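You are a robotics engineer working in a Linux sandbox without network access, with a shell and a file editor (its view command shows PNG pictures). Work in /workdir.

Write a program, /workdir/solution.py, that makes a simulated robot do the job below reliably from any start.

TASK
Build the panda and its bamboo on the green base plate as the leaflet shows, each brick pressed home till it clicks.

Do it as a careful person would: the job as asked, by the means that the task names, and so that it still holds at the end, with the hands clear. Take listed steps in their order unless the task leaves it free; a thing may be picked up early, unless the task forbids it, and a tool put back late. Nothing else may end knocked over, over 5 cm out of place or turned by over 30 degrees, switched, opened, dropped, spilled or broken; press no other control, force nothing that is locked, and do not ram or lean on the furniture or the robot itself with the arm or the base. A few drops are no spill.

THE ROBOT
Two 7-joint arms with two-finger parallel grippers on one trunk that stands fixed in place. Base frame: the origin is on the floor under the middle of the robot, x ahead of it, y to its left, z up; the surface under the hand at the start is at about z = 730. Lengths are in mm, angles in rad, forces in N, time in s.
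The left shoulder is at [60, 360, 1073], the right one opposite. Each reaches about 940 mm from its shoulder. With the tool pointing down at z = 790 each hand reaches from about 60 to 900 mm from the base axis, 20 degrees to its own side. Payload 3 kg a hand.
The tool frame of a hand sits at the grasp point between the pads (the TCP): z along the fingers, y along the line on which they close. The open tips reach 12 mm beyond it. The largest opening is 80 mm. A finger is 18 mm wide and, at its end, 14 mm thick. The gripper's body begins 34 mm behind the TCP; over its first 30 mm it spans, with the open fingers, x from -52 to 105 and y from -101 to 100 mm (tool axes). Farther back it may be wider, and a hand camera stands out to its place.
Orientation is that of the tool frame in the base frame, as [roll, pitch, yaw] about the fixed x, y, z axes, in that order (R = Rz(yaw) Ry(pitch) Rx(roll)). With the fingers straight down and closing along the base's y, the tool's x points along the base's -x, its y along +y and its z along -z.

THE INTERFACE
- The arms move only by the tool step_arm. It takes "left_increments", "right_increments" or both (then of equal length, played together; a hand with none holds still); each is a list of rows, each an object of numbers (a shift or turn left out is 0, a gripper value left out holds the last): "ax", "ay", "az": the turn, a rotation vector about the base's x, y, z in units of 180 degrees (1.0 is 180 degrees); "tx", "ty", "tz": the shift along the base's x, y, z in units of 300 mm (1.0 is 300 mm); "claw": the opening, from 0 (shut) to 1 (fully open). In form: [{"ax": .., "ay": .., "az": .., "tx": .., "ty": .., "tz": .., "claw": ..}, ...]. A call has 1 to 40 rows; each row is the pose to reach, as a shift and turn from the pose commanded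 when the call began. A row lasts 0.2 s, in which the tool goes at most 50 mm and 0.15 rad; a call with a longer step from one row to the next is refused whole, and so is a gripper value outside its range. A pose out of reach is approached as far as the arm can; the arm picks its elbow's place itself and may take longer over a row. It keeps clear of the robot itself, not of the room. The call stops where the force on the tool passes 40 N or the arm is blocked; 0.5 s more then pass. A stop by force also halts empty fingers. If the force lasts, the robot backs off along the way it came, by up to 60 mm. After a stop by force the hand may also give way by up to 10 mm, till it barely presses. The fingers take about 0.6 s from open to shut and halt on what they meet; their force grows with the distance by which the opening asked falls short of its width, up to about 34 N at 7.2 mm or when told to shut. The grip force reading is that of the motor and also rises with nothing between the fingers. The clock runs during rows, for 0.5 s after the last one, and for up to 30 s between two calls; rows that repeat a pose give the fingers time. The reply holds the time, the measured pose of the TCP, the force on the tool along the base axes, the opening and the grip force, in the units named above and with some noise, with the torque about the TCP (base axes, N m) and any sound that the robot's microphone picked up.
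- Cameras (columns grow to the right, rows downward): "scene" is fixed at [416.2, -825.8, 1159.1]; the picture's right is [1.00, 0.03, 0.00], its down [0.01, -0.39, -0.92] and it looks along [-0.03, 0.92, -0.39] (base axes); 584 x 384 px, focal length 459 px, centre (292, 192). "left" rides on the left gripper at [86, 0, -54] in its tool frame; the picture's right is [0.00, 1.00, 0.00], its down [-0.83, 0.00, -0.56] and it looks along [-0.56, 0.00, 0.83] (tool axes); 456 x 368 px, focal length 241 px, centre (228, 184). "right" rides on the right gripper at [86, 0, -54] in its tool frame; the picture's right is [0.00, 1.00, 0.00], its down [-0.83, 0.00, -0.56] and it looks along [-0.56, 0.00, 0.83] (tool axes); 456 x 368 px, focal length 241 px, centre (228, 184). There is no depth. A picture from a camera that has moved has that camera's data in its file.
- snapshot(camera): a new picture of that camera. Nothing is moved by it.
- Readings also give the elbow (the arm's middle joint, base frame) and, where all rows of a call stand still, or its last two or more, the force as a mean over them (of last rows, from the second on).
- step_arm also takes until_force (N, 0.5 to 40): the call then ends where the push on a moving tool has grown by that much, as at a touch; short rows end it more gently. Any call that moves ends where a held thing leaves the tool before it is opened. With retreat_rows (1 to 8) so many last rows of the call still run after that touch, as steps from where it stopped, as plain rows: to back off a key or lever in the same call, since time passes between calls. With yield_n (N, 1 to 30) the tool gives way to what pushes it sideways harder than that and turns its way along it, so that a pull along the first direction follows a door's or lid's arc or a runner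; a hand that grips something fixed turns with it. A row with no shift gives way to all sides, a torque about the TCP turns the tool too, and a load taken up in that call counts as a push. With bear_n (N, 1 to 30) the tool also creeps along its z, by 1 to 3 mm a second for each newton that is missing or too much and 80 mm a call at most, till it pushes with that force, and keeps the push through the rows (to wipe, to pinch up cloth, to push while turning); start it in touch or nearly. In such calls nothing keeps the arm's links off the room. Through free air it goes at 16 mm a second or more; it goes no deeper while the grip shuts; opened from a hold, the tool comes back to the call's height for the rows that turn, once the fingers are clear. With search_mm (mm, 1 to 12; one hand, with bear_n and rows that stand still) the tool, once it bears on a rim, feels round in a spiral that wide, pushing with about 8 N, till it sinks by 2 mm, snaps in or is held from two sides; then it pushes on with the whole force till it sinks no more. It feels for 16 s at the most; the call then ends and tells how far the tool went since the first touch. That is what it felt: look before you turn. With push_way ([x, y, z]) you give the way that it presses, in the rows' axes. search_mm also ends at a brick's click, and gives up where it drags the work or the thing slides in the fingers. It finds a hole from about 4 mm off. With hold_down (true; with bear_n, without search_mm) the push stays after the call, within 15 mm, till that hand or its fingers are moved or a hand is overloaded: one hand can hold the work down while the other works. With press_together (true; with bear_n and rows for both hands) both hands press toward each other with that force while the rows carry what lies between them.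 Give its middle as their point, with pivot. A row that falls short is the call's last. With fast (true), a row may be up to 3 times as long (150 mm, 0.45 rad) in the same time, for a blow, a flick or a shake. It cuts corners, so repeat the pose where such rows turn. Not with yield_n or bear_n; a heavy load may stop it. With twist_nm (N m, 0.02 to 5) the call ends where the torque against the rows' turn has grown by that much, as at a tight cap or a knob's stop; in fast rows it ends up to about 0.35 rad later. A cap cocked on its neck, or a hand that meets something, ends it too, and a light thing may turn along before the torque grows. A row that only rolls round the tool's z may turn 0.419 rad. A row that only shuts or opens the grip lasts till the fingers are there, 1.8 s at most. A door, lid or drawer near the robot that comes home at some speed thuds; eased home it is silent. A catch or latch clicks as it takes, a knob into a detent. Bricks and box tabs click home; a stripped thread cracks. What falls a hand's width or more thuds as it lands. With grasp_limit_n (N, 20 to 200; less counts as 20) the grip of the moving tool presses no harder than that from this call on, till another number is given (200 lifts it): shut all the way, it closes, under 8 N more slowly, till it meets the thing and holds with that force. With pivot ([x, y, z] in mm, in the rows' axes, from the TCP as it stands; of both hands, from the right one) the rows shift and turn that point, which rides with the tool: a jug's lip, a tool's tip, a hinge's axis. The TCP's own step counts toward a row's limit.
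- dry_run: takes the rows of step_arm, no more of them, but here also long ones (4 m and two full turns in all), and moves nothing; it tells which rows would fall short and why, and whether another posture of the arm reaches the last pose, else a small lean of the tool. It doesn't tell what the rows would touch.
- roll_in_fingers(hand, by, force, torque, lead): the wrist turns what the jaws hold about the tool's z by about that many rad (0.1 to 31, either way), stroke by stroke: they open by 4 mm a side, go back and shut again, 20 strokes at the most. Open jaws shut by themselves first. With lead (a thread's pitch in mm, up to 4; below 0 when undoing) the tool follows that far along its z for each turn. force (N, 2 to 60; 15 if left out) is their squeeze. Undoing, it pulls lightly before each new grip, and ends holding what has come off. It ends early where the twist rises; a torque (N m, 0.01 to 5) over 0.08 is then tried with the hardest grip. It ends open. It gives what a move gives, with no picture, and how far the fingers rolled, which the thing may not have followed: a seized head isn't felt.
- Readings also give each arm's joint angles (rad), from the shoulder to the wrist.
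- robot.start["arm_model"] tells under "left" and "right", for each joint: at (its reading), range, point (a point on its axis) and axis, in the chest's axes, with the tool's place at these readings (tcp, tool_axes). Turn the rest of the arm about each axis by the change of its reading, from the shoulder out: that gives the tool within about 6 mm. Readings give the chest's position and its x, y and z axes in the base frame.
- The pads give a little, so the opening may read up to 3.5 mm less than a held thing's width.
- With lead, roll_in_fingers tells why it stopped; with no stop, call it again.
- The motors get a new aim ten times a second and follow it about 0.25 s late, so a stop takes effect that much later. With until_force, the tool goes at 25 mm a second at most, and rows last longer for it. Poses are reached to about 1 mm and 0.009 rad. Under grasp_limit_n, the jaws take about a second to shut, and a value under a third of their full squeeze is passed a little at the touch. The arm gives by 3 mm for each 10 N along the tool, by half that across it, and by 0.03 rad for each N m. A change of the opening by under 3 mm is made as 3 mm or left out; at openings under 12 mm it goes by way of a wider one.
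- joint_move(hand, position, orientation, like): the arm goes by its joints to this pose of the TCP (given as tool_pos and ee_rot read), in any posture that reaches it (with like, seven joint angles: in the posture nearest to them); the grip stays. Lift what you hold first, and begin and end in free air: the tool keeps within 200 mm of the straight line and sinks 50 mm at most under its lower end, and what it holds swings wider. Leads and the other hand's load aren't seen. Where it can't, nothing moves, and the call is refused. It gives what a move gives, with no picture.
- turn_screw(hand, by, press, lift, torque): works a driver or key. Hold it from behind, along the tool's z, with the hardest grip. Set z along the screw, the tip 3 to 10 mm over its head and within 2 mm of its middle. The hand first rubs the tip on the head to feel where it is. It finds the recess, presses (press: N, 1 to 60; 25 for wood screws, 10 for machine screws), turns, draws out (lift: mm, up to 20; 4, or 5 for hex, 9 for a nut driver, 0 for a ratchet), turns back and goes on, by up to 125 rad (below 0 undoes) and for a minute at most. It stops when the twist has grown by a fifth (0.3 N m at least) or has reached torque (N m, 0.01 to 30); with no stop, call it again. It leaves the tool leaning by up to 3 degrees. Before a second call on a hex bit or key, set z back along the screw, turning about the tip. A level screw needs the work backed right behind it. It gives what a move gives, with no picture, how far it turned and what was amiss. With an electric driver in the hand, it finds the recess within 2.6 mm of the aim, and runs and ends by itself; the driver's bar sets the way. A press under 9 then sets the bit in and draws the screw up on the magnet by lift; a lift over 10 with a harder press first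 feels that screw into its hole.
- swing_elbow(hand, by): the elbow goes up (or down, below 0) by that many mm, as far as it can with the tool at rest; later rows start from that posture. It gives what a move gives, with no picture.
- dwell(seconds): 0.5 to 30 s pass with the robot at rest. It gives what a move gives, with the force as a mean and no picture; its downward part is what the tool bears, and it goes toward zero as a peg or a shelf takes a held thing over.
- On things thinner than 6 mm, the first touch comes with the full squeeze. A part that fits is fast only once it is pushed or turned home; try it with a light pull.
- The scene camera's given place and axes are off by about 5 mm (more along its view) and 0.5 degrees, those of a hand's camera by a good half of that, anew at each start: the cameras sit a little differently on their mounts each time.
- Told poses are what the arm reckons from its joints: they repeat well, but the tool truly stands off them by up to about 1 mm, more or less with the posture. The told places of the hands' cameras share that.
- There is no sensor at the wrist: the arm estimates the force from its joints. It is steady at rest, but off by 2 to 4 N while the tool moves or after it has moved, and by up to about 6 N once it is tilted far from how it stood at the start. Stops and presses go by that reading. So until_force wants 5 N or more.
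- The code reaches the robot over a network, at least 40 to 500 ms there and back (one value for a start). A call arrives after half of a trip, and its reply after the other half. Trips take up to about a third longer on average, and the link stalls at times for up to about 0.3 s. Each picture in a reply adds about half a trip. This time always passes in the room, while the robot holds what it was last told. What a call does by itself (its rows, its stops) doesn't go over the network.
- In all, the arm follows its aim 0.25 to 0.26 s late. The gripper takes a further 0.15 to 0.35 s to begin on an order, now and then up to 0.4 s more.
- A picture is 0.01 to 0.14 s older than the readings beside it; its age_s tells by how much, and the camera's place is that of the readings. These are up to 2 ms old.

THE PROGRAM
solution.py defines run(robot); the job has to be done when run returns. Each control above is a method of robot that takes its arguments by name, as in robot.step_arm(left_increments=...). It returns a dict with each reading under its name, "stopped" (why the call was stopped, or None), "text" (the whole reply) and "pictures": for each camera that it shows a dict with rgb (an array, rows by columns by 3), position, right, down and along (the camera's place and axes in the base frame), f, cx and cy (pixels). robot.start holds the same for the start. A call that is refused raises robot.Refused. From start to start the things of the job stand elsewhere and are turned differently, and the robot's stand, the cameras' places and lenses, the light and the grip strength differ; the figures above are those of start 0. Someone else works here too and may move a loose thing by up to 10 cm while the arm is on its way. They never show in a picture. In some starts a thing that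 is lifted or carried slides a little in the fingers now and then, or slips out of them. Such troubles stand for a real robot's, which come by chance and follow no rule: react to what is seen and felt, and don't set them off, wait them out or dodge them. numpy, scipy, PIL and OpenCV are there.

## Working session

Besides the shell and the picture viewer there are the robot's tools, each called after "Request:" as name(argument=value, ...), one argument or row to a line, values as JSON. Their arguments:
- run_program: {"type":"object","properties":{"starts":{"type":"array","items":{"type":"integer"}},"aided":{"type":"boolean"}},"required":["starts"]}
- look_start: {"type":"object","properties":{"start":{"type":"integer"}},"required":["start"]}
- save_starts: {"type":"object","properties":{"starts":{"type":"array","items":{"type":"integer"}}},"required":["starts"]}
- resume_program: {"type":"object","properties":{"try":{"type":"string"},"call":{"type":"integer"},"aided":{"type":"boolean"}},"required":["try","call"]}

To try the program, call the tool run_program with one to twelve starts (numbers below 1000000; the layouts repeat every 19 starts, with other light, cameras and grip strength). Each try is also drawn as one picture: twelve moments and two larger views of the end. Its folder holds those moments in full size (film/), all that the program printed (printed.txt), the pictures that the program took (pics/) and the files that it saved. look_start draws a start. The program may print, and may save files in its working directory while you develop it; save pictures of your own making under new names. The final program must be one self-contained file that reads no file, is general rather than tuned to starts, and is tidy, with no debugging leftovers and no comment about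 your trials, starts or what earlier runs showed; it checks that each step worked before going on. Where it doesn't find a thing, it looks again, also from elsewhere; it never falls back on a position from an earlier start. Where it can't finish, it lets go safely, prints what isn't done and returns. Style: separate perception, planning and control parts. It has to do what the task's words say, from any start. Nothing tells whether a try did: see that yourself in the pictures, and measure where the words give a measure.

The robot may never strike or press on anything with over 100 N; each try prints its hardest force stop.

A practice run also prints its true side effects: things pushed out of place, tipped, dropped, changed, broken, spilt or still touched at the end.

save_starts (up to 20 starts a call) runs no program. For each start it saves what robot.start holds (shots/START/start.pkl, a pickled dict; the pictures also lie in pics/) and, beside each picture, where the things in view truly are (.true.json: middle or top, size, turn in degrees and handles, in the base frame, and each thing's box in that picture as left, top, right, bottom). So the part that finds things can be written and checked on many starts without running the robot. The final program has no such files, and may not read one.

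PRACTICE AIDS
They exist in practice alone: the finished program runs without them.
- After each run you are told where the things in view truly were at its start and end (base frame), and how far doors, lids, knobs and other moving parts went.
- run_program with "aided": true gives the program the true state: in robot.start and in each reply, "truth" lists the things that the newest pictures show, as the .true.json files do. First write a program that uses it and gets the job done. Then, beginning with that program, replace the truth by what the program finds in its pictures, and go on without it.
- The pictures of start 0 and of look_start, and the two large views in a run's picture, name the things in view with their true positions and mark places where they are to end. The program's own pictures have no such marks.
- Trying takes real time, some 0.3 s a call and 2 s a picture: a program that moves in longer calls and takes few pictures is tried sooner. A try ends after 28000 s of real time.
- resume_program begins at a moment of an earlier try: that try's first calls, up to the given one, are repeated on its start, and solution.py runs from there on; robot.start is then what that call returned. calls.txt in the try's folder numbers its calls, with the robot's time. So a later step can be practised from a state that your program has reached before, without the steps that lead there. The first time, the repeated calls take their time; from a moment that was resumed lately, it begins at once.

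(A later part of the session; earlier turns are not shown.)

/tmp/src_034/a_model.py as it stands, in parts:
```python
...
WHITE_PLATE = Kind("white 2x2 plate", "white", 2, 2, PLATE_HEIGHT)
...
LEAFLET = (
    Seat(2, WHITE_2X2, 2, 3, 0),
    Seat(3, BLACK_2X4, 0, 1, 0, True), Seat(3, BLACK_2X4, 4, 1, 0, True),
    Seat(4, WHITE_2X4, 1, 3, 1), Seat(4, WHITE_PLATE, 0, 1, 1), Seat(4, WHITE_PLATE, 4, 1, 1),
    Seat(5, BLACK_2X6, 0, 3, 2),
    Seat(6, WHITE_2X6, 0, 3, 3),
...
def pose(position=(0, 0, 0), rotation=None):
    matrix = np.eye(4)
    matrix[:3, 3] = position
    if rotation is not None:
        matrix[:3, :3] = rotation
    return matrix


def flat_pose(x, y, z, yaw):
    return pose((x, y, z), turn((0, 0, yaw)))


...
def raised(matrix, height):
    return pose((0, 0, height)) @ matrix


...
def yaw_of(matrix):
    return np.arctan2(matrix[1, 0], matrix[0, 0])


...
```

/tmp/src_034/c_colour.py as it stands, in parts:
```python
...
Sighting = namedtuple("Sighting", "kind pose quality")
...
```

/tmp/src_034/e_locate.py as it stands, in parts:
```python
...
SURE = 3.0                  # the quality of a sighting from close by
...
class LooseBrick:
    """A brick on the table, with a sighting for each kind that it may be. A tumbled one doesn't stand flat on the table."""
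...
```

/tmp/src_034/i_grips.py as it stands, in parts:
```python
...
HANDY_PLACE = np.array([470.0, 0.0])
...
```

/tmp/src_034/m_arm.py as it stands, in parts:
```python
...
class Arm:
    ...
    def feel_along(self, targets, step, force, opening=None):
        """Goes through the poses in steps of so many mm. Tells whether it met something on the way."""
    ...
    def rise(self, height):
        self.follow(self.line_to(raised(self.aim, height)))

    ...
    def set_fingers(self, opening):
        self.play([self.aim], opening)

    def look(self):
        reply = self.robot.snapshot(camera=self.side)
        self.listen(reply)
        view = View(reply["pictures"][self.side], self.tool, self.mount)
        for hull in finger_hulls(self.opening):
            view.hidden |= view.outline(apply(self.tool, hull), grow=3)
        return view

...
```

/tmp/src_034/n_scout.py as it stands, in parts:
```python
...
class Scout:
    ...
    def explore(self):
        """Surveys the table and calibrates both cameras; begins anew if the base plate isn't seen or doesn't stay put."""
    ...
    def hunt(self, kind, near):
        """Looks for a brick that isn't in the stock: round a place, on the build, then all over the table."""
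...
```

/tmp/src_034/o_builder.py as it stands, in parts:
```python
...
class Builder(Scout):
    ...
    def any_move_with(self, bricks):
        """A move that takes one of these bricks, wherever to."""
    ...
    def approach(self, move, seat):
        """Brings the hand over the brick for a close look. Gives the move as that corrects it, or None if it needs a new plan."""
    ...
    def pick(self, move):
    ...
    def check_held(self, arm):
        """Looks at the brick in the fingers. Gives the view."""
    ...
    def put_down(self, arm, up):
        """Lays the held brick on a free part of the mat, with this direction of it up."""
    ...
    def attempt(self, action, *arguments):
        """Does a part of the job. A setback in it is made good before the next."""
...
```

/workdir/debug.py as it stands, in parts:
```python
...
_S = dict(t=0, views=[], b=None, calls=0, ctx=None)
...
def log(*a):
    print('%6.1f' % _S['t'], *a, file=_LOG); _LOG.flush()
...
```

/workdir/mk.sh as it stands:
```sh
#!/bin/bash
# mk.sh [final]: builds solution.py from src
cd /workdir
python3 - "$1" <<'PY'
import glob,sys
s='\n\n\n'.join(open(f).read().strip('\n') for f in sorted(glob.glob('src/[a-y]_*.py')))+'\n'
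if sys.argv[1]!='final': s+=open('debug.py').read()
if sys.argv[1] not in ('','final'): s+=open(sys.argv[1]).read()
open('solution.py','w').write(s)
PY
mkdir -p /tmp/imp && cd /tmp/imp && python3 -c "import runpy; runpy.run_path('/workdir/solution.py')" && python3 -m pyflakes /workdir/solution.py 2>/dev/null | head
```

View /workdir/v/a.png

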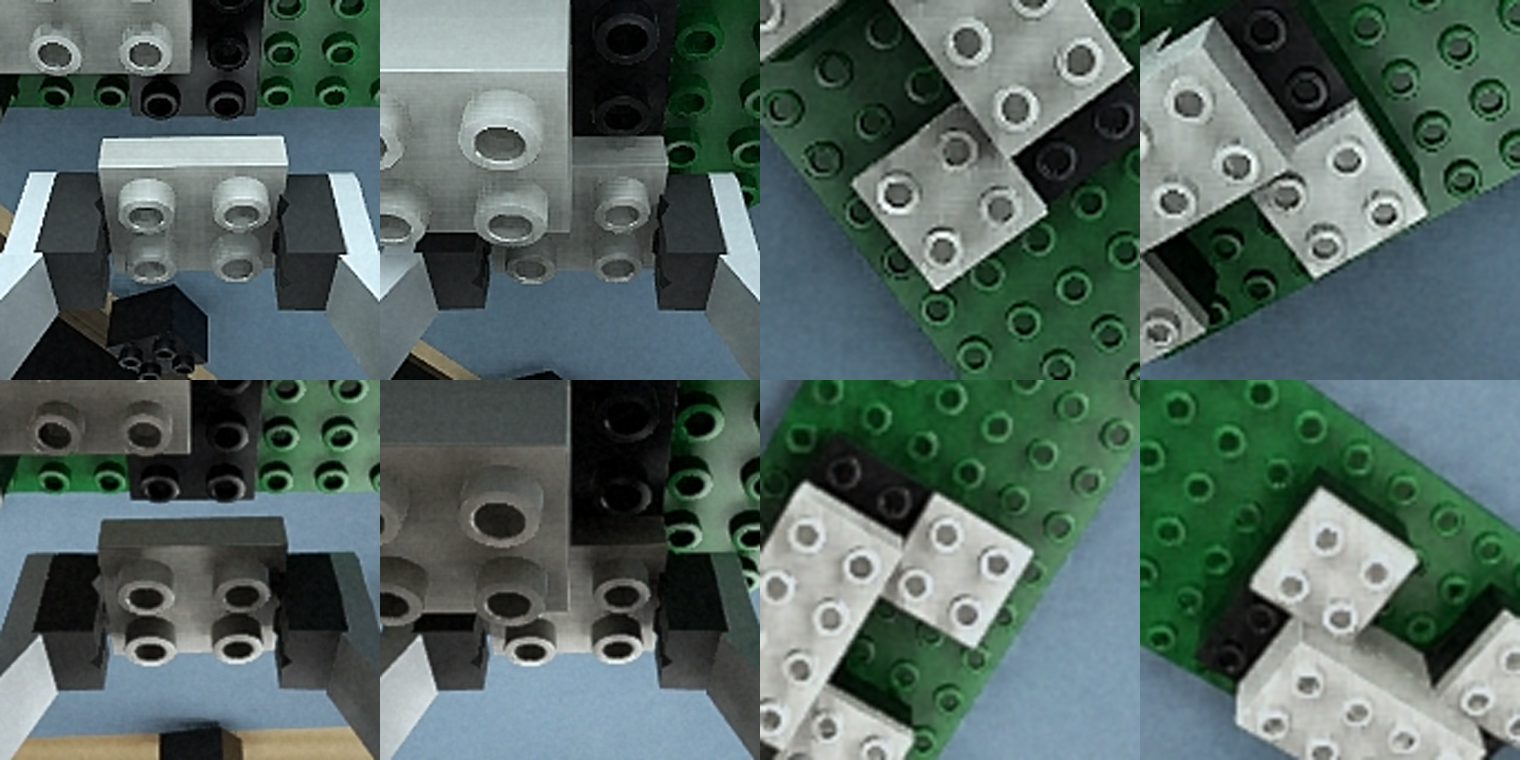

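View /workdir/runs/035_start75/film/09_265s.png

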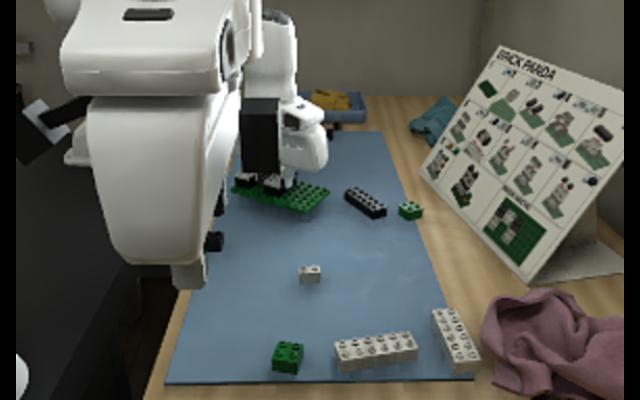

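```bash
cd /workdir && python3 -c "
import cv2
im=cv2.imread('runs/035_start75/film/09_265s.png'); print(im.shape)
cv2.imwrite('v/b.png',cv2.resize(im[120:240,210:370],None,fx=7,fy=7,interpolation=cv2.INTER_CUBIC))"; for f in runs/03[0-5]_*/log.txt; do awk -v f=$f '/== seat/{s=$4} (s==4||s==5)&&/feel 19/{r=$0} (s==4||s==5)&&/fingers 3[0-9]\./&&r{o=$3" "$4; n=1} n&&/feel 5/{sub(/.*F \[[^]]*\]/,"",r); print f,s,o,$4,$NF,r; n=0; r=""}' $f; done | sed 's/runs.//; s/.log.txt//; s/  */ /g' | sort -k3,3n | awk '{c[$3]++; if(c[$3]<9||$5=="free")print}' | cut -c1-130
```

```text
(400, 640, 3)
032_start51 5 39.0 39.1 touch 0.0 w 30.0 rel [ 0.1 -0.2 0.4] [2.9 1.6 2.8]
030_start28 8 39.2 39.1 touch 31.0 w 30.2 rel [-0.4 0.2 0.5] [ 4.9 -3.6 1.9]
030_start40 15 39.2 39.3 touch 31.2 w 30.2 rel [-0.6 0.3 0.8] [ 2.1 1.6 -0.1]
030_start40 5 39.2 39.2 touch 30.8 w 30.2 rel [ 0.6 -0.3 0.7] [ 2.9 -3.6 -4. ]
035_start75 5 39.2 39.1 free 30.8 w 30.2 rel [ 0.1 -0.2 0.5] [ 2. 5.6 -5.1]
030_start32 8 39.3 39.4 touch 30.9 w 30.3 rel [-0.1 -0.2 4.5] [-3.9 -3.6 -2.9]
030_start33 8 39.4 39.5 touch 31.1 w 31.1 rel [ 0.4 -0.7 1. ] [ 6. 4.6 -0.4]
032_start43 4 39.4 39.5 touch 0.0 w 30.4 rel [ 0. -0.5 3.5] [ 3.1 1.6 -2.4]
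034_start65 5 39.4 39.0 touch 0.0 w 30.4 rel [0.7 0.2 0.6] [0.1 3.6 1.1]
034_start72 5 39.4 38.9 touch 0.0 w 30.4 rel [ 0.8 -0.3 0.7] [1.9 1.6 2.3]
035_start78 5 39.4 39.4 free 30.7 w 30.4 rel [1.4 0. 0.6] [ 3. -5.6 0.1]
034_start62 5 39.6 39.6 touch 0.0 w 30.6 rel [0. 0.4 0.3] [ 3. -3.6 0.3]
034_start66 5 39.6 39.4 touch 30.3 w 30.6 rel [-0.3 0.1 -0.7] [ 0.1 -3.6 1.2]
034_start66 7 39.6 39.4 touch 0.0 w 30.6 rel [ 0.1 0.1 -0.1] [ 5.3 -3.6 -0.9]
034_start71 4 39.6 39.8 touch 0.0 w 30.6 rel [ 0.5 -0.1 1. ] [ 5.4 -6.6 1.4]
034_start71 5 39.6 39.8 touch 0.0 w 30.6 rel [ 0.7 -0.1 0.4] [ 6.9 -10.6 -6.7]
032_start24 4 39.7 39.7 touch 0.0 w 30.7 rel [ 0.7 -0. 0.2] [ 4.2 -5.6 -0.8]
032_start24 5 39.7 39.7 touch 0.0 w 30.7 rel [0.2 0.5 0.8] [ 7.9 -5.6 -0.9]
032_start46 4 39.7 39.6 touch 0.0 w 30.7 rel [0.4 0.3 0. ] [ 1.2 -1.6 -2.5]
032_start46 5 39.7 39.6 touch 0.0 w 30.7 rel [ 0.2 -0. 0.4] [-1.8 -0.6 1.7]
033_start46 4 39.7 39.6 touch 0.0 w 30.7 rel [ 1.5 -0.1 0. ] [ 2.3 6.6 -6.7]
033_start46 7 39.7 39.6 touch 0.0 w 30.7 rel [ 0.9 0.3 -0.4] [3.2 5.6 4.3]
033_start58 4 39.7 39.7 touch 0.0 w 30.7 rel [ 1.2 -0.6 1. ] [-0.2 3.6 -1.4]
033_start58 7 39.7 39.7 touch 0.0 w 30.7 rel [ 0.1 0.1 -0.8] [ 5.2 -10.6 -0.6]
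030_start28 5 39.8 39.8 touch 30.8 w 30.8 rel [ 0.5 -0.2 -0.1] [ 1.2 -8.6 -1.7]
030_start37 9 39.8 39.8 touch 14.8 w 30.8 rel [ 0.7 -0.2 -0.4] [-0.2 1.6 2.8]
030_start45 10 39.8 39.9 touch 15.2 w 30.8 rel [1.2 0.2 0.8] [-4.9 0.4 -3.2]
030_start46 12 39.8 39.8 touch 15.0 w 30.8 rel [ 0. -0.4 1.1] [ 9. -5.6 4.2]
032_start50 5 39.8 39.8 touch 0.0 w 31.0 rel [0.6 0.3 1.1] [ 2.9 -1.6 -1.9]
032_start51 4 39.8 39.9 touch 0.0 w 30.8 rel [-1.2 -0.2 1.9] [-1.9 1.6 1.2]
032_start53 5 39.8 39.8 touch 0.0 w 30.8 rel [-0.3 0.5 0.8] [-1.9 -3.6 -2. ]
032_start54 4 39.8 39.8 touch 0.0 w 30.8 rel [0.4 0.1 0.6] [-2. -1.6 0.4]
032_start32 4 39.9 40.1 touch 0.0 w 30.9 rel [-0.3 0.7 0.8] [-3.9 -5.6 -2.8]
032_start32 5 39.9 39.8 touch 0.0 w 30.9 rel [-0.2 -0.4 0.8] [ 3. 5.6 -1.3]
032_start43 5 39.9 40.0 touch 0.0 w 30.9 rel [-0.3 -0. 0.1] [-2. -1.6 -3.6]
032_start52 5 39.9 39.9 touch 0.0 w 30.9 rel [ 0.4 -0.5 0.9] [-0. -3.6 -4.5]
034_start62 4 39.9 39.9 touch 0.0 w 30.9 rel [0.7 0.4 0.7] [2.1 3.6 2.4]
034_start63 5 39.9 39.9 touch 0.0 w 30.9 rel [-0.4 -0.1 0.4] [-2.1 10.6 0.1]
```

View /workdir/v/b.png

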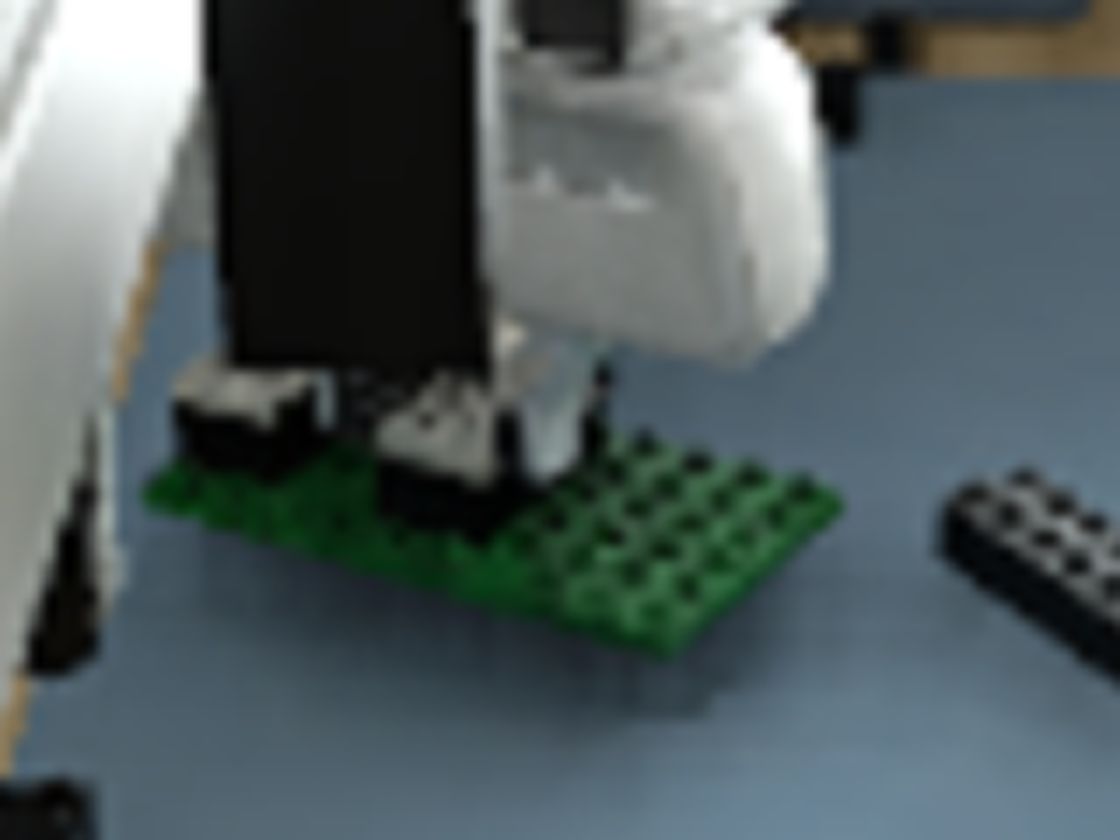

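```bash
cd /workdir && awk '/== seat 5/,/== seat 6/' runs/034_start66/log.txt | grep -v unreachable | sed 's/  */ /g' | cut -c1-150; echo; for f in runs/03[1-5]_*/log.txt; do awk -v f=$f '/== seat/{s=$4} /feel 5/{l=$0} /knead/&&l{n=split(l,a," w "); split(a[2],b," "); if(b[1]>3)print f,s,b[1],$0; l=""}' $f; done | cut -c1-120; echo; for f in runs/03[1-5]_*/log.txt; do awk '/identify/{k=$4" "$5" "$6} /fingers 0/{print k, $4}' $f; done | sort | uniq -c | awk '$4=="plate"||($3=="2x2"&&$2=="white")' | head -50; cat x_pry.py | head -30
```

```text
 253.0 == seat 5 white 2x2 plate cpu 42 18:40:12 call 128
 253.0 move left white 2x2 plate RELOCATE [389. 487.5 749.1] w 32.0 lean 10 up [0. 0. 1.]
 259.3 #27 identify white 2x2 plate -> [391.4 486.6 733.7] [ 0.7 -0.8 -0.2 8.3 11.9 10.9]
 263.4 feel 7 free left [-0.8 0.5 0.3] F [ 0.5 -1.2 -0.7] w 42.5
 265.3 fingers 0 30.6
 265.3 laying [0. 0. 1.] True lean 4 [ 0. 0. 10.]
 271.9 feel 5 touch left [-0.8 0.2 6.7] F [-0.9 -0.3 0.1] w 30.3
 273.4 fingers 39.3 39.4
 274.5 move left white 2x2 plate direct [459.1 68.2 749.7] w 32.0 lean 0 up [0. 0. 1.]
 277.5 #28 identify white 2x2 plate -> [459.3 67.5 736.4] [ 0.1 -0.7 0.1 0.2 -0.2 2.3]
 281.0 feel 7 free left [ 0. -0.1 0.5] F [-0.6 -0.3 -0.4] w 43.5
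 283.0 fingers 0 30.6
 286.4 #29 held 0.58 [-0.2 -0.1 -0.1 -3.9 0. 0.6]
 286.4 #29 build 0.68 [-1.6 0.1 0.2 -1.2 3.1 -0.9]
 289.2 feel 7 free left [0.4 0. 0.1] F [-0.2 -0.2 -0.2] w 30.6 rel [-0.4 -0.1 9.1] [-1.7 -1.6 7.1]
 290.3 lower_onto [-0.6 0.1 -1.2] rel [-0.4 0.2 8. ] [-1.7 -1.6 -5.9]
 291.3 lower_onto [-0.4 -0.7 -0.9] rel [-0.4 -0. 6.8] [-1.7 -1.6 -0.9]
 294.9 HEARD click
 294.9 feel 19.2 touch left [ 2.1 -2.8 11.1] F [-0.7 0.4 0.6] w 30.6 rel [ 0.1 0.1 -0.1] [ 5.3 -3.6 -0.9]
 296.4 fingers 39.6 39.4
 297.4 == seat 6 black 2x6 brick cpu 45 18:41:25 call 152

runs/035_start75/log.txt 5 30.8  269.7    knead 18.0 h -5.0 [-0.1  0.3 -0.2] lean 0
runs/035_start75/log.txt 5 30.8  274.2    knead 24.0 h -5.0 [-0.3  0.8 -0.2] lean 0
runs/035_start78/log.txt 5 30.7  296.0    knead 18.0 h -5.0 [-0.3  1.4 -0.7] lean 0
runs/035_start78/log.txt 5 30.7  301.0    knead 24.0 h -5.0 [-0.2  1.  -1. ] lean 0

      2 white 2x2 brick 30.4
      6 white 2x2 brick 30.6
     20 white 2x2 brick 30.7
     29 white 2x2 brick 30.8
     15 white 2x2 brick 30.9
     19 white 2x2 brick 31.0
      9 white 2x2 brick 31.1
      2 white 2x2 brick 31.2
      2 white 2x2 brick 31.4
      2 white 2x2 brick 31.5
      1 white 2x2 plate 30.0
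      4 white 2x2 plate 30.2
      2 white 2x2 plate 30.4
      7 white 2x2 plate 30.6
     31 white 2x2 plate 30.7
     30 white 2x2 plate 30.8
      9 white 2x2 plate 30.9
     20 white 2x2 plate 31.0
      3 white 2x2 plate 31.1
      4 white 2x2 plate 31.2
      1 white 2x2 plate 42.0
      1 white 2x2 plate 42.2
      1 white 2x2 plate 42.3
      1 white 2x2 plate 42.4

_rest = list(LEAFLET)
_first = [Seat(1, BLACK_2X4, 1, 1, 0), Seat(1, BLACK_2X4, 1, 3, 0), Seat(1, WHITE_2X6, 2, 2, 1)]
for _s in _first: _rest.remove(next(x for x in _rest if x.kind == _s.kind))
LEAFLET = tuple(_first + _rest)
soon_shut_in = lambda *a: []
def _tip(b, arm, seat, along, force, across=0):
    top = raised(b.scene.plate @ seat_pose(seat), seat.kind.height + STUD_HEIGHT)
    tools = [top @ pose((along, across, TIP_REACH), hand_rotation(q * np.pi / 2)) for q in (0, 2)]
    tool = min(tools, key=lambda t: strain(arm, t))
    b.go(arm, raised(tool, 10), 0)
    before = dict(b.sounds)
    if force > 0: arm.press(raised(tool, 2), force)
    else:
        for d in np.arange(0, 16, 1.0):
            arm.play([raised(tool, -d)] * 2)
            log('     pry', d, round(arm.tool[2, 3] - tool[2, 3], 1), arm.force, dict(b.sounds))
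            if arm.tool[2, 3] - tool[2, 3] < -1.8: break
    arm.play([raised(tool, 1)] * 2)
    print('tip', along, force, {k: b.sounds[k] - before.get(k, 0) for k in ('click', 'pop')})
    arm.rise(12)
def _xbuild(b):
    b.explore()
    for seat in LEAFLET[:3]: b.fill(seat)
    print('built', dict(b.sounds)); _S['t0'] = 1e9
    arm = min(b.arms, key=lambda a: a.parked)
    for _ in range(3):
        _tip(b, arm, seat, 38, 0)
        _tip(b, arm, seat, -24, 30)
        _tip(b, arm, seat, -16, 30)
```

```bash
cd /workdir && for f in runs/03[0-5]_*/log.txt; do awk -v f=$f '/identify/{k=$6; id=$0} /feel 7/{fe=$0} /fingers 0/&&k=="plate"&&($4<30.5||$4>35){sub(/.*left/,"",fe); sub(/F.*/,"",fe); print f,$1,$4,fe; n=4} n>0&&/held|laying|SETBACK/{print "      ",$0; n=0}' $f; done | sed 's/runs.//; s/.log.txt//; s/  */ /g' | cut -c1-120
cat > x_stick.py <<'E'

# experiment: does a thin plate cling to the opened fingers?
import random
def _xbuild(b):
    b.explore(); _S['t0'] = 1e9; _S['limit'] = 30
    rng = random.Random(int(b.scene.plate[0, 3] * 1000)); sc = b.scene
    def trial(i):
        if b.mislaid:
            (kind, near), b.mislaid = b.mislaid, None
            b.hunt(kind, near)
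        brick = min((x for x in sc.loose if x.kind == WHITE_PLATE), key=lambda x: np.linalg.norm(x.pose[:2, 3] - HANDY_PLACE))
        move = b.any_move_with([brick]); move = move and b.approach(move, LEAFLET[0])
        if not move: return
        arm = move.arm
        if not brick.shifted or brick.tumbled:
            b.pick(move); b.put_down(arm, move.up); return
        dz = rng.choice([-1.2, -0.8, -0.8, -0.4, 0, 0.5])
        move = move._replace(pick=raised(move.pick, dz)); b.pick(move); at = arm.tool; w = arm.opening
        arm.rise(20); b.check_held(arm)
        force = rng.choice([5, 19, 19])
        arm.feel_along([raised(at, 3), raised(at, -14)], 1.6, force)
        w2 = arm.opening; laid = arm.tool @ arm.held; res = []
        arm.kind = arm.held = None
        for gap in (9, 9, 14, 20, 30):
            arm.set_fingers(w2 + gap); arm.rise(25); 
            if res: arm.look()
            arm.set_fingers(0); res.append((gap, round(arm.opening, 1)))
            if arm.opening < 5: break
            arm.feel_along([raised(at, -4)], 3, 5)
        log('TRIAL dz %.1f tips %.1f w %.1f %.1f F %d' % (dz, at[2, 3] - 12 - sc.level, w, w2, force), res)
        sc.loose.append(LooseBrick([Sighting(WHITE_PLATE, flat_pose(*laid[:2, 3], sc.level, yaw_of(laid)), SURE)])); sc.loose[-1].shifted = True; b.mislaid = None
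    for i in range(24): b.attempt(trial, i)
Builder.build = _xbuild
E
./mk.sh x_stick.py
```

```text
030_start28 267.6 30.2 [ 0.3 -0.9 -0.7] 
 270.4 #30 held 0.65 [ -0.1 -0.1 -1.8 -24.2 -0. -0.1]
030_start32 308.7 30.3 [ 0.1 0.9 -0.1] 
 312.2 #28 held 0.61 [-0.1 -0.1 -2.6 24.4 0. 1. ]
030_start33 269.5 30.1 [0.7 0.6 0.3] 
 272.6 #29 held 0.70 [ -0.1 -0.2 -2.6 -30.4 -0. -0.4]
030_start37 204.6 30.1 [ 0.5 0.1 -1.2] 
 206.9 #24 held 0.70 [-0.1 0.2 -1.1 26.2 0. -0. ]
030_start40 208.1 30.2 [-0.6 -0.2 0. ] 
 210.8 #24 held 0.65 [-0.2 0.4 -1.6 22.8 0. 0.5]
030_start40 258.4 30.2 [-0.1 -0.1 -0.1] 
 260.6 #28 held 0.63 [-0.1 0.4 -1.9 22.3 0. 0.3]
032_start43 218.0 30.2 [-0.2 0.6 -0.7] 
 220.8 #25 held 0.71 [-0.2 0.5 -1.4 24.2 0. 0.5]
032_start51 259.7 30.0 [-0.2 0.4 -1.1] 
 262.6 #31 held 0.66 [-0.1 0.7 -0.9 26.5 0. 0.4]
032_start57 234.7 42.0 [ 1.1 -0.9 0.6] 
 234.7 SETBACK the fingers missed the brick
032_start57 269.8 42.2 [ 0.5 -0. 0. ] 
 269.8 SETBACK the fingers missed the brick
033_start57 362.9 42.4 [ 0.3 -0.2 0.5] 
 362.9 laying [0. 0. 1.] True lean 0 [ 0. -0. 10.]
034_start64 342.1 30.4 [-0.2 -0.7 -0.2] 
 344.3 #54 held 0.64 [ -0.1 0.2 -2. -35.3 -0. -0. ]
034_start65 267.2 30.2 [-0.2 0.3 -0.4] 
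 271.4 #32 held 0.68 [ -0.1 -0. -1.7 -17.3 0.1 -0.6]
034_start72 259.4 30.4 [ 0.4 -0.5 -0.2] 
 263.9 #34 held 0.69 [ -0.1 0. -2.1 -29.8 0.1 -0.1]
035_start75 253.4 30.2 [-0.2 -0. -0.9] 
 256.2 #31 held 0.69 [-0.1 -0. -1. 24.7 0. -0.2]
035_start76 276.4 42.3 [-0.6 0.3 0.5] 
 276.4 laying [0. 0. 1.] True lean 0 [ 0. -0. 10.]
035_start78 278.4 30.2 [-0.1 -0.1 -0.6] 
 281.2 #28 held 0.65 [-0.2 0.2 -1.6 18.7 0. 0.4]
```

Request:
run_program(
  starts=[75,78,51,43],
)

```text
start 75: the program ran to its end; ended at 503 s after 312 calls; force stops 0; side effects: none; picture: runs/036_start75/film.png
truly, at the start (base frame, mm): green base plate middle [397.0, 105.0, 741.0], turned 151.0 degrees; white two-by-two brick middle [299.0, 423.0, 748.0], turned 85.0 degrees; black two-by-four brick middle [537.0, 269.0, 748.0], turned 32.0 degrees; black two-by-four brick middle [447.0, -19.0, 748.0], turned 147.0 degrees; white two-by-two building plate middle [371.0, 324.0, 741.0], turned 69.0 degrees; white two-by-two building plate middle [436.0, 342.0, 741.0], turned -162.0 degrees; white two-by-four brick middle [638.0, 385.0, 748.0], turned -88.0 degrees; black two-by-six brick middle [554.0, 90.0, 748.0], turned -61.0 degrees; white two-by-six brick middle [528.0, -304.0, 748.0], turned -168.0 degrees; white two-by-two brick middle [319.0, -164.0, 748.0], turned -97.0 degrees; black one-by-two brick middle [527.0, 520.0, 748.0], turned -109.0 degrees; black one-by-two brick middle [415.0, 223.0, 748.0], turned -111.0 degrees; white one-by-two brick middle [449.0, -142.0, 748.0], turned 7.0 degrees; white one-by-two brick middle [463.0, 510.0, 748.0], turned 146.0 degrees; white two-by-six brick middle [628.0, -285.0, 748.0], turned -86.0 degrees; black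 two-by-two brick middle [293.0, -44.0, 748.0], turned 178.0 degrees
truly, at the end (base frame, mm): green base plate middle [397.0, 105.0, 741.0], turned 151.0 degrees; white two-by-two brick middle [299.0, 423.0, 748.0], turned 85.0 degrees; black two-by-four brick middle [537.0, 269.0, 748.0], turned 32.0 degrees; black two-by-four brick middle [447.0, -19.0, 748.0], turned 147.0 degrees; white two-by-two building plate middle [481.0, 196.0, 741.0], turned 73.0 degrees; white two-by-two building plate middle [436.0, 342.0, 741.0], turned -162.0 degrees; white two-by-four brick middle [638.0, 385.0, 748.0], turned -88.0 degrees; black two-by-six brick middle [554.0, 90.0, 748.0], turned -61.0 degrees; white two-by-six brick middle [528.0, -304.0, 748.0], turned -168.0 degrees; white two-by-two brick middle [319.0, -164.0, 748.0], turned -97.0 degrees; black one-by-two brick middle [527.0, 524.0, 747.0], turned -108.0 degrees; black one-by-two brick middle [415.0, 223.0, 748.0], turned -111.0 degrees; white one-by-two brick middle [449.0, -142.0, 748.0], turned 7.0 degrees; white one-by-two brick middle [463.0, 510.0, 748.0], turned 146.0 degrees; white two-by-six brick middle [628.0, -285.0, 748.0], turned -86.0 degrees; black two-by-two brick middle [293.0, -44.0, 748.0], turned 178.0 degrees
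Not done: the white 2x2 brick of step 2.
Not done: the black 2x4 brick of step 3.
Not done: the black 2x4 brick of step 3.
Not done: the white 2x4 brick of step 4.
Not done: the white 2x2 plate of step 4.
Not done: the white 2x2 plate of step 4.
Not done: the black 2x6 brick of step 5.
Not done: the white 2x6 brick of step 6.
Not done: the white 2x2 brick of step 7.
Not done: the black 1x2 brick of step 7.
Not done: the black 1x2 brick of step 7.
Not done: the white 1x2 brick of step 8.
Not done: the white 1x2 brick of step 8.
Not done: the white 2x6 brick of step 9.
Not done: the black 2x2 brick of step 10.
Not done: the black 2x2 brick of step 10.
Not done: the green 2x2 brick of step 11.
Not done: the orange 2x2 brick of step 11.
Not done: the green 2x2 brick of step 11.

start 78: the program ran to its end; ended at 557 s after 321 calls; force stops 0; side effects: none; picture: runs/036_start78/film.png
truly, at the start (base frame, mm): green base plate middle [526.0, 31.0, 741.0], turned -93.0 degrees; white two-by-two brick middle [600.0, 330.0, 748.0], turned -42.0 degrees; black two-by-four brick middle [397.0, 206.0, 748.0], turned 57.0 degrees; black two-by-four brick middle [672.0, 13.0, 748.0], turned -34.0 degrees; white two-by-two building plate middle [547.0, 198.0, 741.0], turned -107.0 degrees; white two-by-two building plate middle [420.0, 423.0, 741.0], turned -6.0 degrees; white two-by-four brick middle [661.0, 370.0, 748.0], turned 78.0 degrees; black two-by-six brick middle [418.0, -75.0, 748.0], turned 83.0 degrees; white two-by-six brick middle [456.0, -352.0, 748.0], turned 55.0 degrees; white two-by-two brick middle [545.0, -281.0, 748.0], turned 79.0 degrees; black one-by-two brick middle [461.0, 485.0, 742.0], turned -99.0 degrees; black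 one-by-two brick middle [651.0, 117.0, 748.0], turned 58.0 degrees; white one-by-two brick middle [581.0, -186.0, 748.0], turned 133.0 degrees; white one-by-two brick middle [478.0, 370.0, 748.0], turned 161.0 degrees; white two-by-six brick middle [677.0, -386.0, 748.0], turned -7.0 degrees; black two-by-two brick middle [749.0, 19.0, 746.0], turned -73.0 degrees
truly, at the end (base frame, mm): green base plate middle [526.0, 31.0, 741.0], turned -93.0 degrees; white two-by-two brick middle [600.0, 330.0, 748.0], turned -42.0 degrees; black two-by-four brick middle [397.0, 206.0, 748.0], turned 57.0 degrees; black two-by-four brick middle [672.0, 13.0, 748.0], turned -34.0 degrees; white two-by-two building plate middle [495.0, -107.0, 741.0], turned -100.0 degrees; white two-by-two building plate middle [419.0, 424.0, 740.0], turned 0.0 degrees; white two-by-four brick middle [661.0, 370.0, 748.0], turned 78.0 degrees; black two-by-six brick middle [418.0, -75.0, 748.0], turned 83.0 degrees; white two-by-six brick middle [456.0, -352.0, 748.0], turned 55.0 degrees; white two-by-two brick middle [545.0, -281.0, 748.0], turned 79.0 degrees; black one-by-two brick middle [461.0, 485.0, 742.0], turned -99.0 degrees; black one-by-two brick middle [651.0, 117.0, 748.0], turned 58.0 degrees; white one-by-two brick middle [581.0, -186.0, 748.0], turned 133.0 degrees; white one-by-two brick middle [478.0, 370.0, 748.0], turned 161.0 degrees; white two-by-six brick middle [677.0, -386.0, 748.0], turned -7.0 degrees; black two-by-two brick middle [749.0, 18.0, 746.0], turned -75.0 degrees
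Setback: a finger met something on its way down.
Not done: the white 2x2 brick of step 2.
Not done: the black 2x4 brick of step 3.
Not done: the black 2x4 brick of step 3.
Not done: the white 2x4 brick of step 4.
Not done: the white 2x2 plate of step 4.
Not done: the white 2x2 plate of step 4.
Not done: the black 2x6 brick of step 5.
Not done: the white 2x6 brick of step 6.
Not done: the white 2x2 brick of step 7.
Not done: the black 1x2 brick of step 7.
Not done: the black 1x2 brick of step 7.
Not done: the white 1x2 brick of step 8.
Not done: the white 1x2 brick of step 8.
Not done: the white 2x6 brick of step 9.
Not done: the black 2x2 brick of step 10.
Not done: the black 2x2 brick of step 10.
Not done: the green 2x2 brick of step 11.
Not done: the orange 2x2 brick of step 11.
Not done: the green 2x2 brick of step 11.

start 51: the program ran to its end; ended at 437 s after 312 calls; force stops 1, the hardest at 40 N; side effects: none; picture: runs/036_start51/film.png
truly, at the start (base frame, mm): green base plate middle [515.0, 146.0, 741.0], turned 70.0 degrees; white two-by-two brick middle [599.0, 518.0, 746.0], turned 123.0 degrees; black two-by-four brick middle [729.0, 262.0, 748.0], turned -27.0 degrees; black two-by-four brick middle [678.0, 26.0, 748.0], turned 134.0 degrees; white two-by-two building plate middle [640.0, 306.0, 741.0], turned 18.0 degrees; white two-by-two building plate middle [614.0, 444.0, 741.0], turned 26.0 degrees; white two-by-four brick middle [744.0, 497.0, 748.0], turned 0.0 degrees; black two-by-six brick middle [704.0, 112.0, 748.0], turned 4.0 degrees; white two-by-six brick middle [523.0, -306.0, 748.0], turned 85.0 degrees; white two-by-two brick middle [439.0, -266.0, 748.0], turned 165.0 degrees; black one-by-two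 brick middle [521.0, 456.0, 748.0], turned -142.0 degrees; black one-by-two brick middle [595.0, 288.0, 748.0], turned -106.0 degrees; white one-by-two brick middle [380.0, 86.0, 747.0], turned 145.0 degrees; white one-by-two brick middle [478.0, 348.0, 748.0], turned -176.0 degrees; white two-by-six brick middle [690.0, -267.0, 748.0], turned 2.0 degrees; black two-by-two brick middle [655.0, 195.0, 748.0], turned -153.0 degrees
truly, at the end (base frame, mm): green base plate middle [515.0, 145.0, 741.0], turned 70.0 degrees; white two-by-two brick middle [602.0, 526.0, 745.0], turned 121.0 degrees; black two-by-four brick middle [729.0, 262.0, 748.0], turned -27.0 degrees; black two-by-four brick middle [678.0, 26.0, 748.0], turned 134.0 degrees; white two-by-two building plate middle [466.0, -6.0, 741.0], turned 13.0 degrees; white two-by-two building plate middle [614.0, 443.0, 741.0], turned 26.0 degrees; white two-by-four brick middle [744.0, 497.0, 748.0], turned 0.0 degrees; black two-by-six brick middle [704.0, 112.0, 748.0], turned 4.0 degrees; white two-by-six brick middle [523.0, -306.0, 748.0], turned 85.0 degrees; white two-by-two brick middle [439.0, -266.0, 748.0], turned 165.0 degrees; black one-by-two brick middle [521.0, 456.0, 748.0], turned -142.0 degrees; black one-by-two brick middle [595.0, 288.0, 748.0], turned -106.0 degrees; white one-by-two brick middle [382.0, 86.0, 747.0], turned 142.0 degrees; white one-by-two brick middle [478.0, 348.0, 748.0], turned -176.0 degrees; white two-by-six brick middle [690.0, -267.0, 748.0], turned 2.0 degrees; black two-by-two brick middle [655.0, 195.0, 748.0], turned -153.0 degrees
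Not done: the white 2x2 brick of step 2.
Not done: the black 2x4 brick of step 3.
Not done: the black 2x4 brick of step 3.
Not done: the white 2x4 brick of step 4.
Not done: the white 2x2 plate of step 4.
Not done: the white 2x2 plate of step 4.
Not done: the black 2x6 brick of step 5.
Not done: the white 2x6 brick of step 6.
Not done: the white 2x2 brick of step 7.
Not done: the black 1x2 brick of step 7.
Not done: the black 1x2 brick of step 7.
Not done: the white 1x2 brick of step 8.
Not done: the white 1x2 brick of step 8.
Not done: the white 2x6 brick of step 9.
Not done: the black 2x2 brick of step 10.
Not done: the black 2x2 brick of step 10.
Not done: the green 2x2 brick of step 11.
Not done: the orange 2x2 brick of step 11.
Not done: the green 2x2 brick of step 11.

start 43: the program ran to its end; ended at 462 s after 320 calls; force stops 7, the hardest at 40 N; side effects: none; picture: runs/036_start43/film.png
truly, at the start (base frame, mm): green base plate middle [432.0, 101.0, 741.0], turned 91.0 degrees; white two-by-two brick middle [370.0, 581.0, 742.0], turned 18.0 degrees; black two-by-four brick middle [570.0, 122.0, 748.0], turned 150.0 degrees; black two-by-four brick middle [520.0, 14.0, 748.0], turned 108.0 degrees; white two-by-two building plate middle [335.0, 276.0, 741.0], turned 148.0 degrees; white two-by-two building plate middle [398.0, 339.0, 741.0], turned 42.0 degrees; white two-by-four brick middle [652.0, 393.0, 746.0], turned -145.0 degrees; black two-by-six brick middle [439.0, -53.0, 748.0], turned 94.0 degrees; white two-by-six brick middle [520.0, -177.0, 748.0], turned 99.0 degrees; white two-by-two brick middle [296.0, -161.0, 748.0], turned 87.0 degrees; black one-by-two brick middle [330.0, 478.0, 748.0], turned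 -45.0 degrees; white one-by-two brick middle [630.0, -149.0, 748.0], turned 135.0 degrees; white one-by-two brick middle [432.0, 550.0, 742.0], turned 167.0 degrees; white two-by-six brick middle [575.0, -276.0, 748.0], turned 152.0 degrees; black two-by-two brick middle [461.0, -146.0, 748.0], turned 161.0 degrees; black two-by-two brick middle [361.0, 410.0, 748.0], turned -157.0 degrees
truly, at the end (base frame, mm): green base plate middle [432.0, 101.0, 741.0], turned 91.0 degrees; white two-by-two brick middle [370.0, 581.0, 742.0], turned 18.0 degrees; black two-by-four brick middle [570.0, 122.0, 748.0], turned 150.0 degrees; black two-by-four brick middle [520.0, 14.0, 748.0], turned 108.0 degrees; white two-by-two building plate middle [443.0, 246.0, 741.0], turned 121.0 degrees; white two-by-two building plate middle [398.0, 339.0, 741.0], turned 42.0 degrees; white two-by-four brick middle [653.0, 393.0, 746.0], turned -144.0 degrees; black two-by-six brick middle [439.0, -53.0, 748.0], turned 94.0 degrees; white two-by-six brick middle [520.0, -177.0, 748.0], turned 99.0 degrees; white two-by-two brick middle [296.0, -161.0, 748.0], turned 87.0 degrees; black one-by-two brick middle [316.0, 135.0, 748.0], turned 48.0 degrees; white one-by-two brick middle [630.0, -149.0, 748.0], turned 135.0 degrees; white one-by-two brick middle [432.0, 550.0, 742.0], turned 167.0 degrees; white two-by-six brick middle [575.0, -276.0, 748.0], turned 152.0 degrees; black two-by-two brick middle [461.0, -146.0, 748.0], turned 161.0 degrees; green two-by-two brick middle [593.0, 3.0, 748.0], turned 109.0 degrees
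Not done: the white 2x2 brick of step 2.
Not done: the black 2x4 brick of step 3.
Not done: the black 2x4 brick of step 3.
Not done: the white 2x4 brick of step 4.
Not done: the white 2x2 plate of step 4.
Not done: the white 2x2 plate of step 4.
Not done: the black 2x6 brick of step 5.
Not done: the white 2x6 brick of step 6.
Not done: the white 2x2 brick of step 7.
Not done: the black 1x2 brick of step 7.
Not done: the black 1x2 brick of step 7.
Not done: the white 1x2 brick of step 8.
Not done: the white 1x2 brick of step 8.
Not done: the white 2x6 brick of step 9.
Not done: the black 2x2 brick of step 10.
Not done: the black 2x2 brick of step 10.
Not done: the green 2x2 brick of step 11.
Not done: the orange 2x2 brick of step 11.
Not done: the green 2x2 brick of step 11.
```

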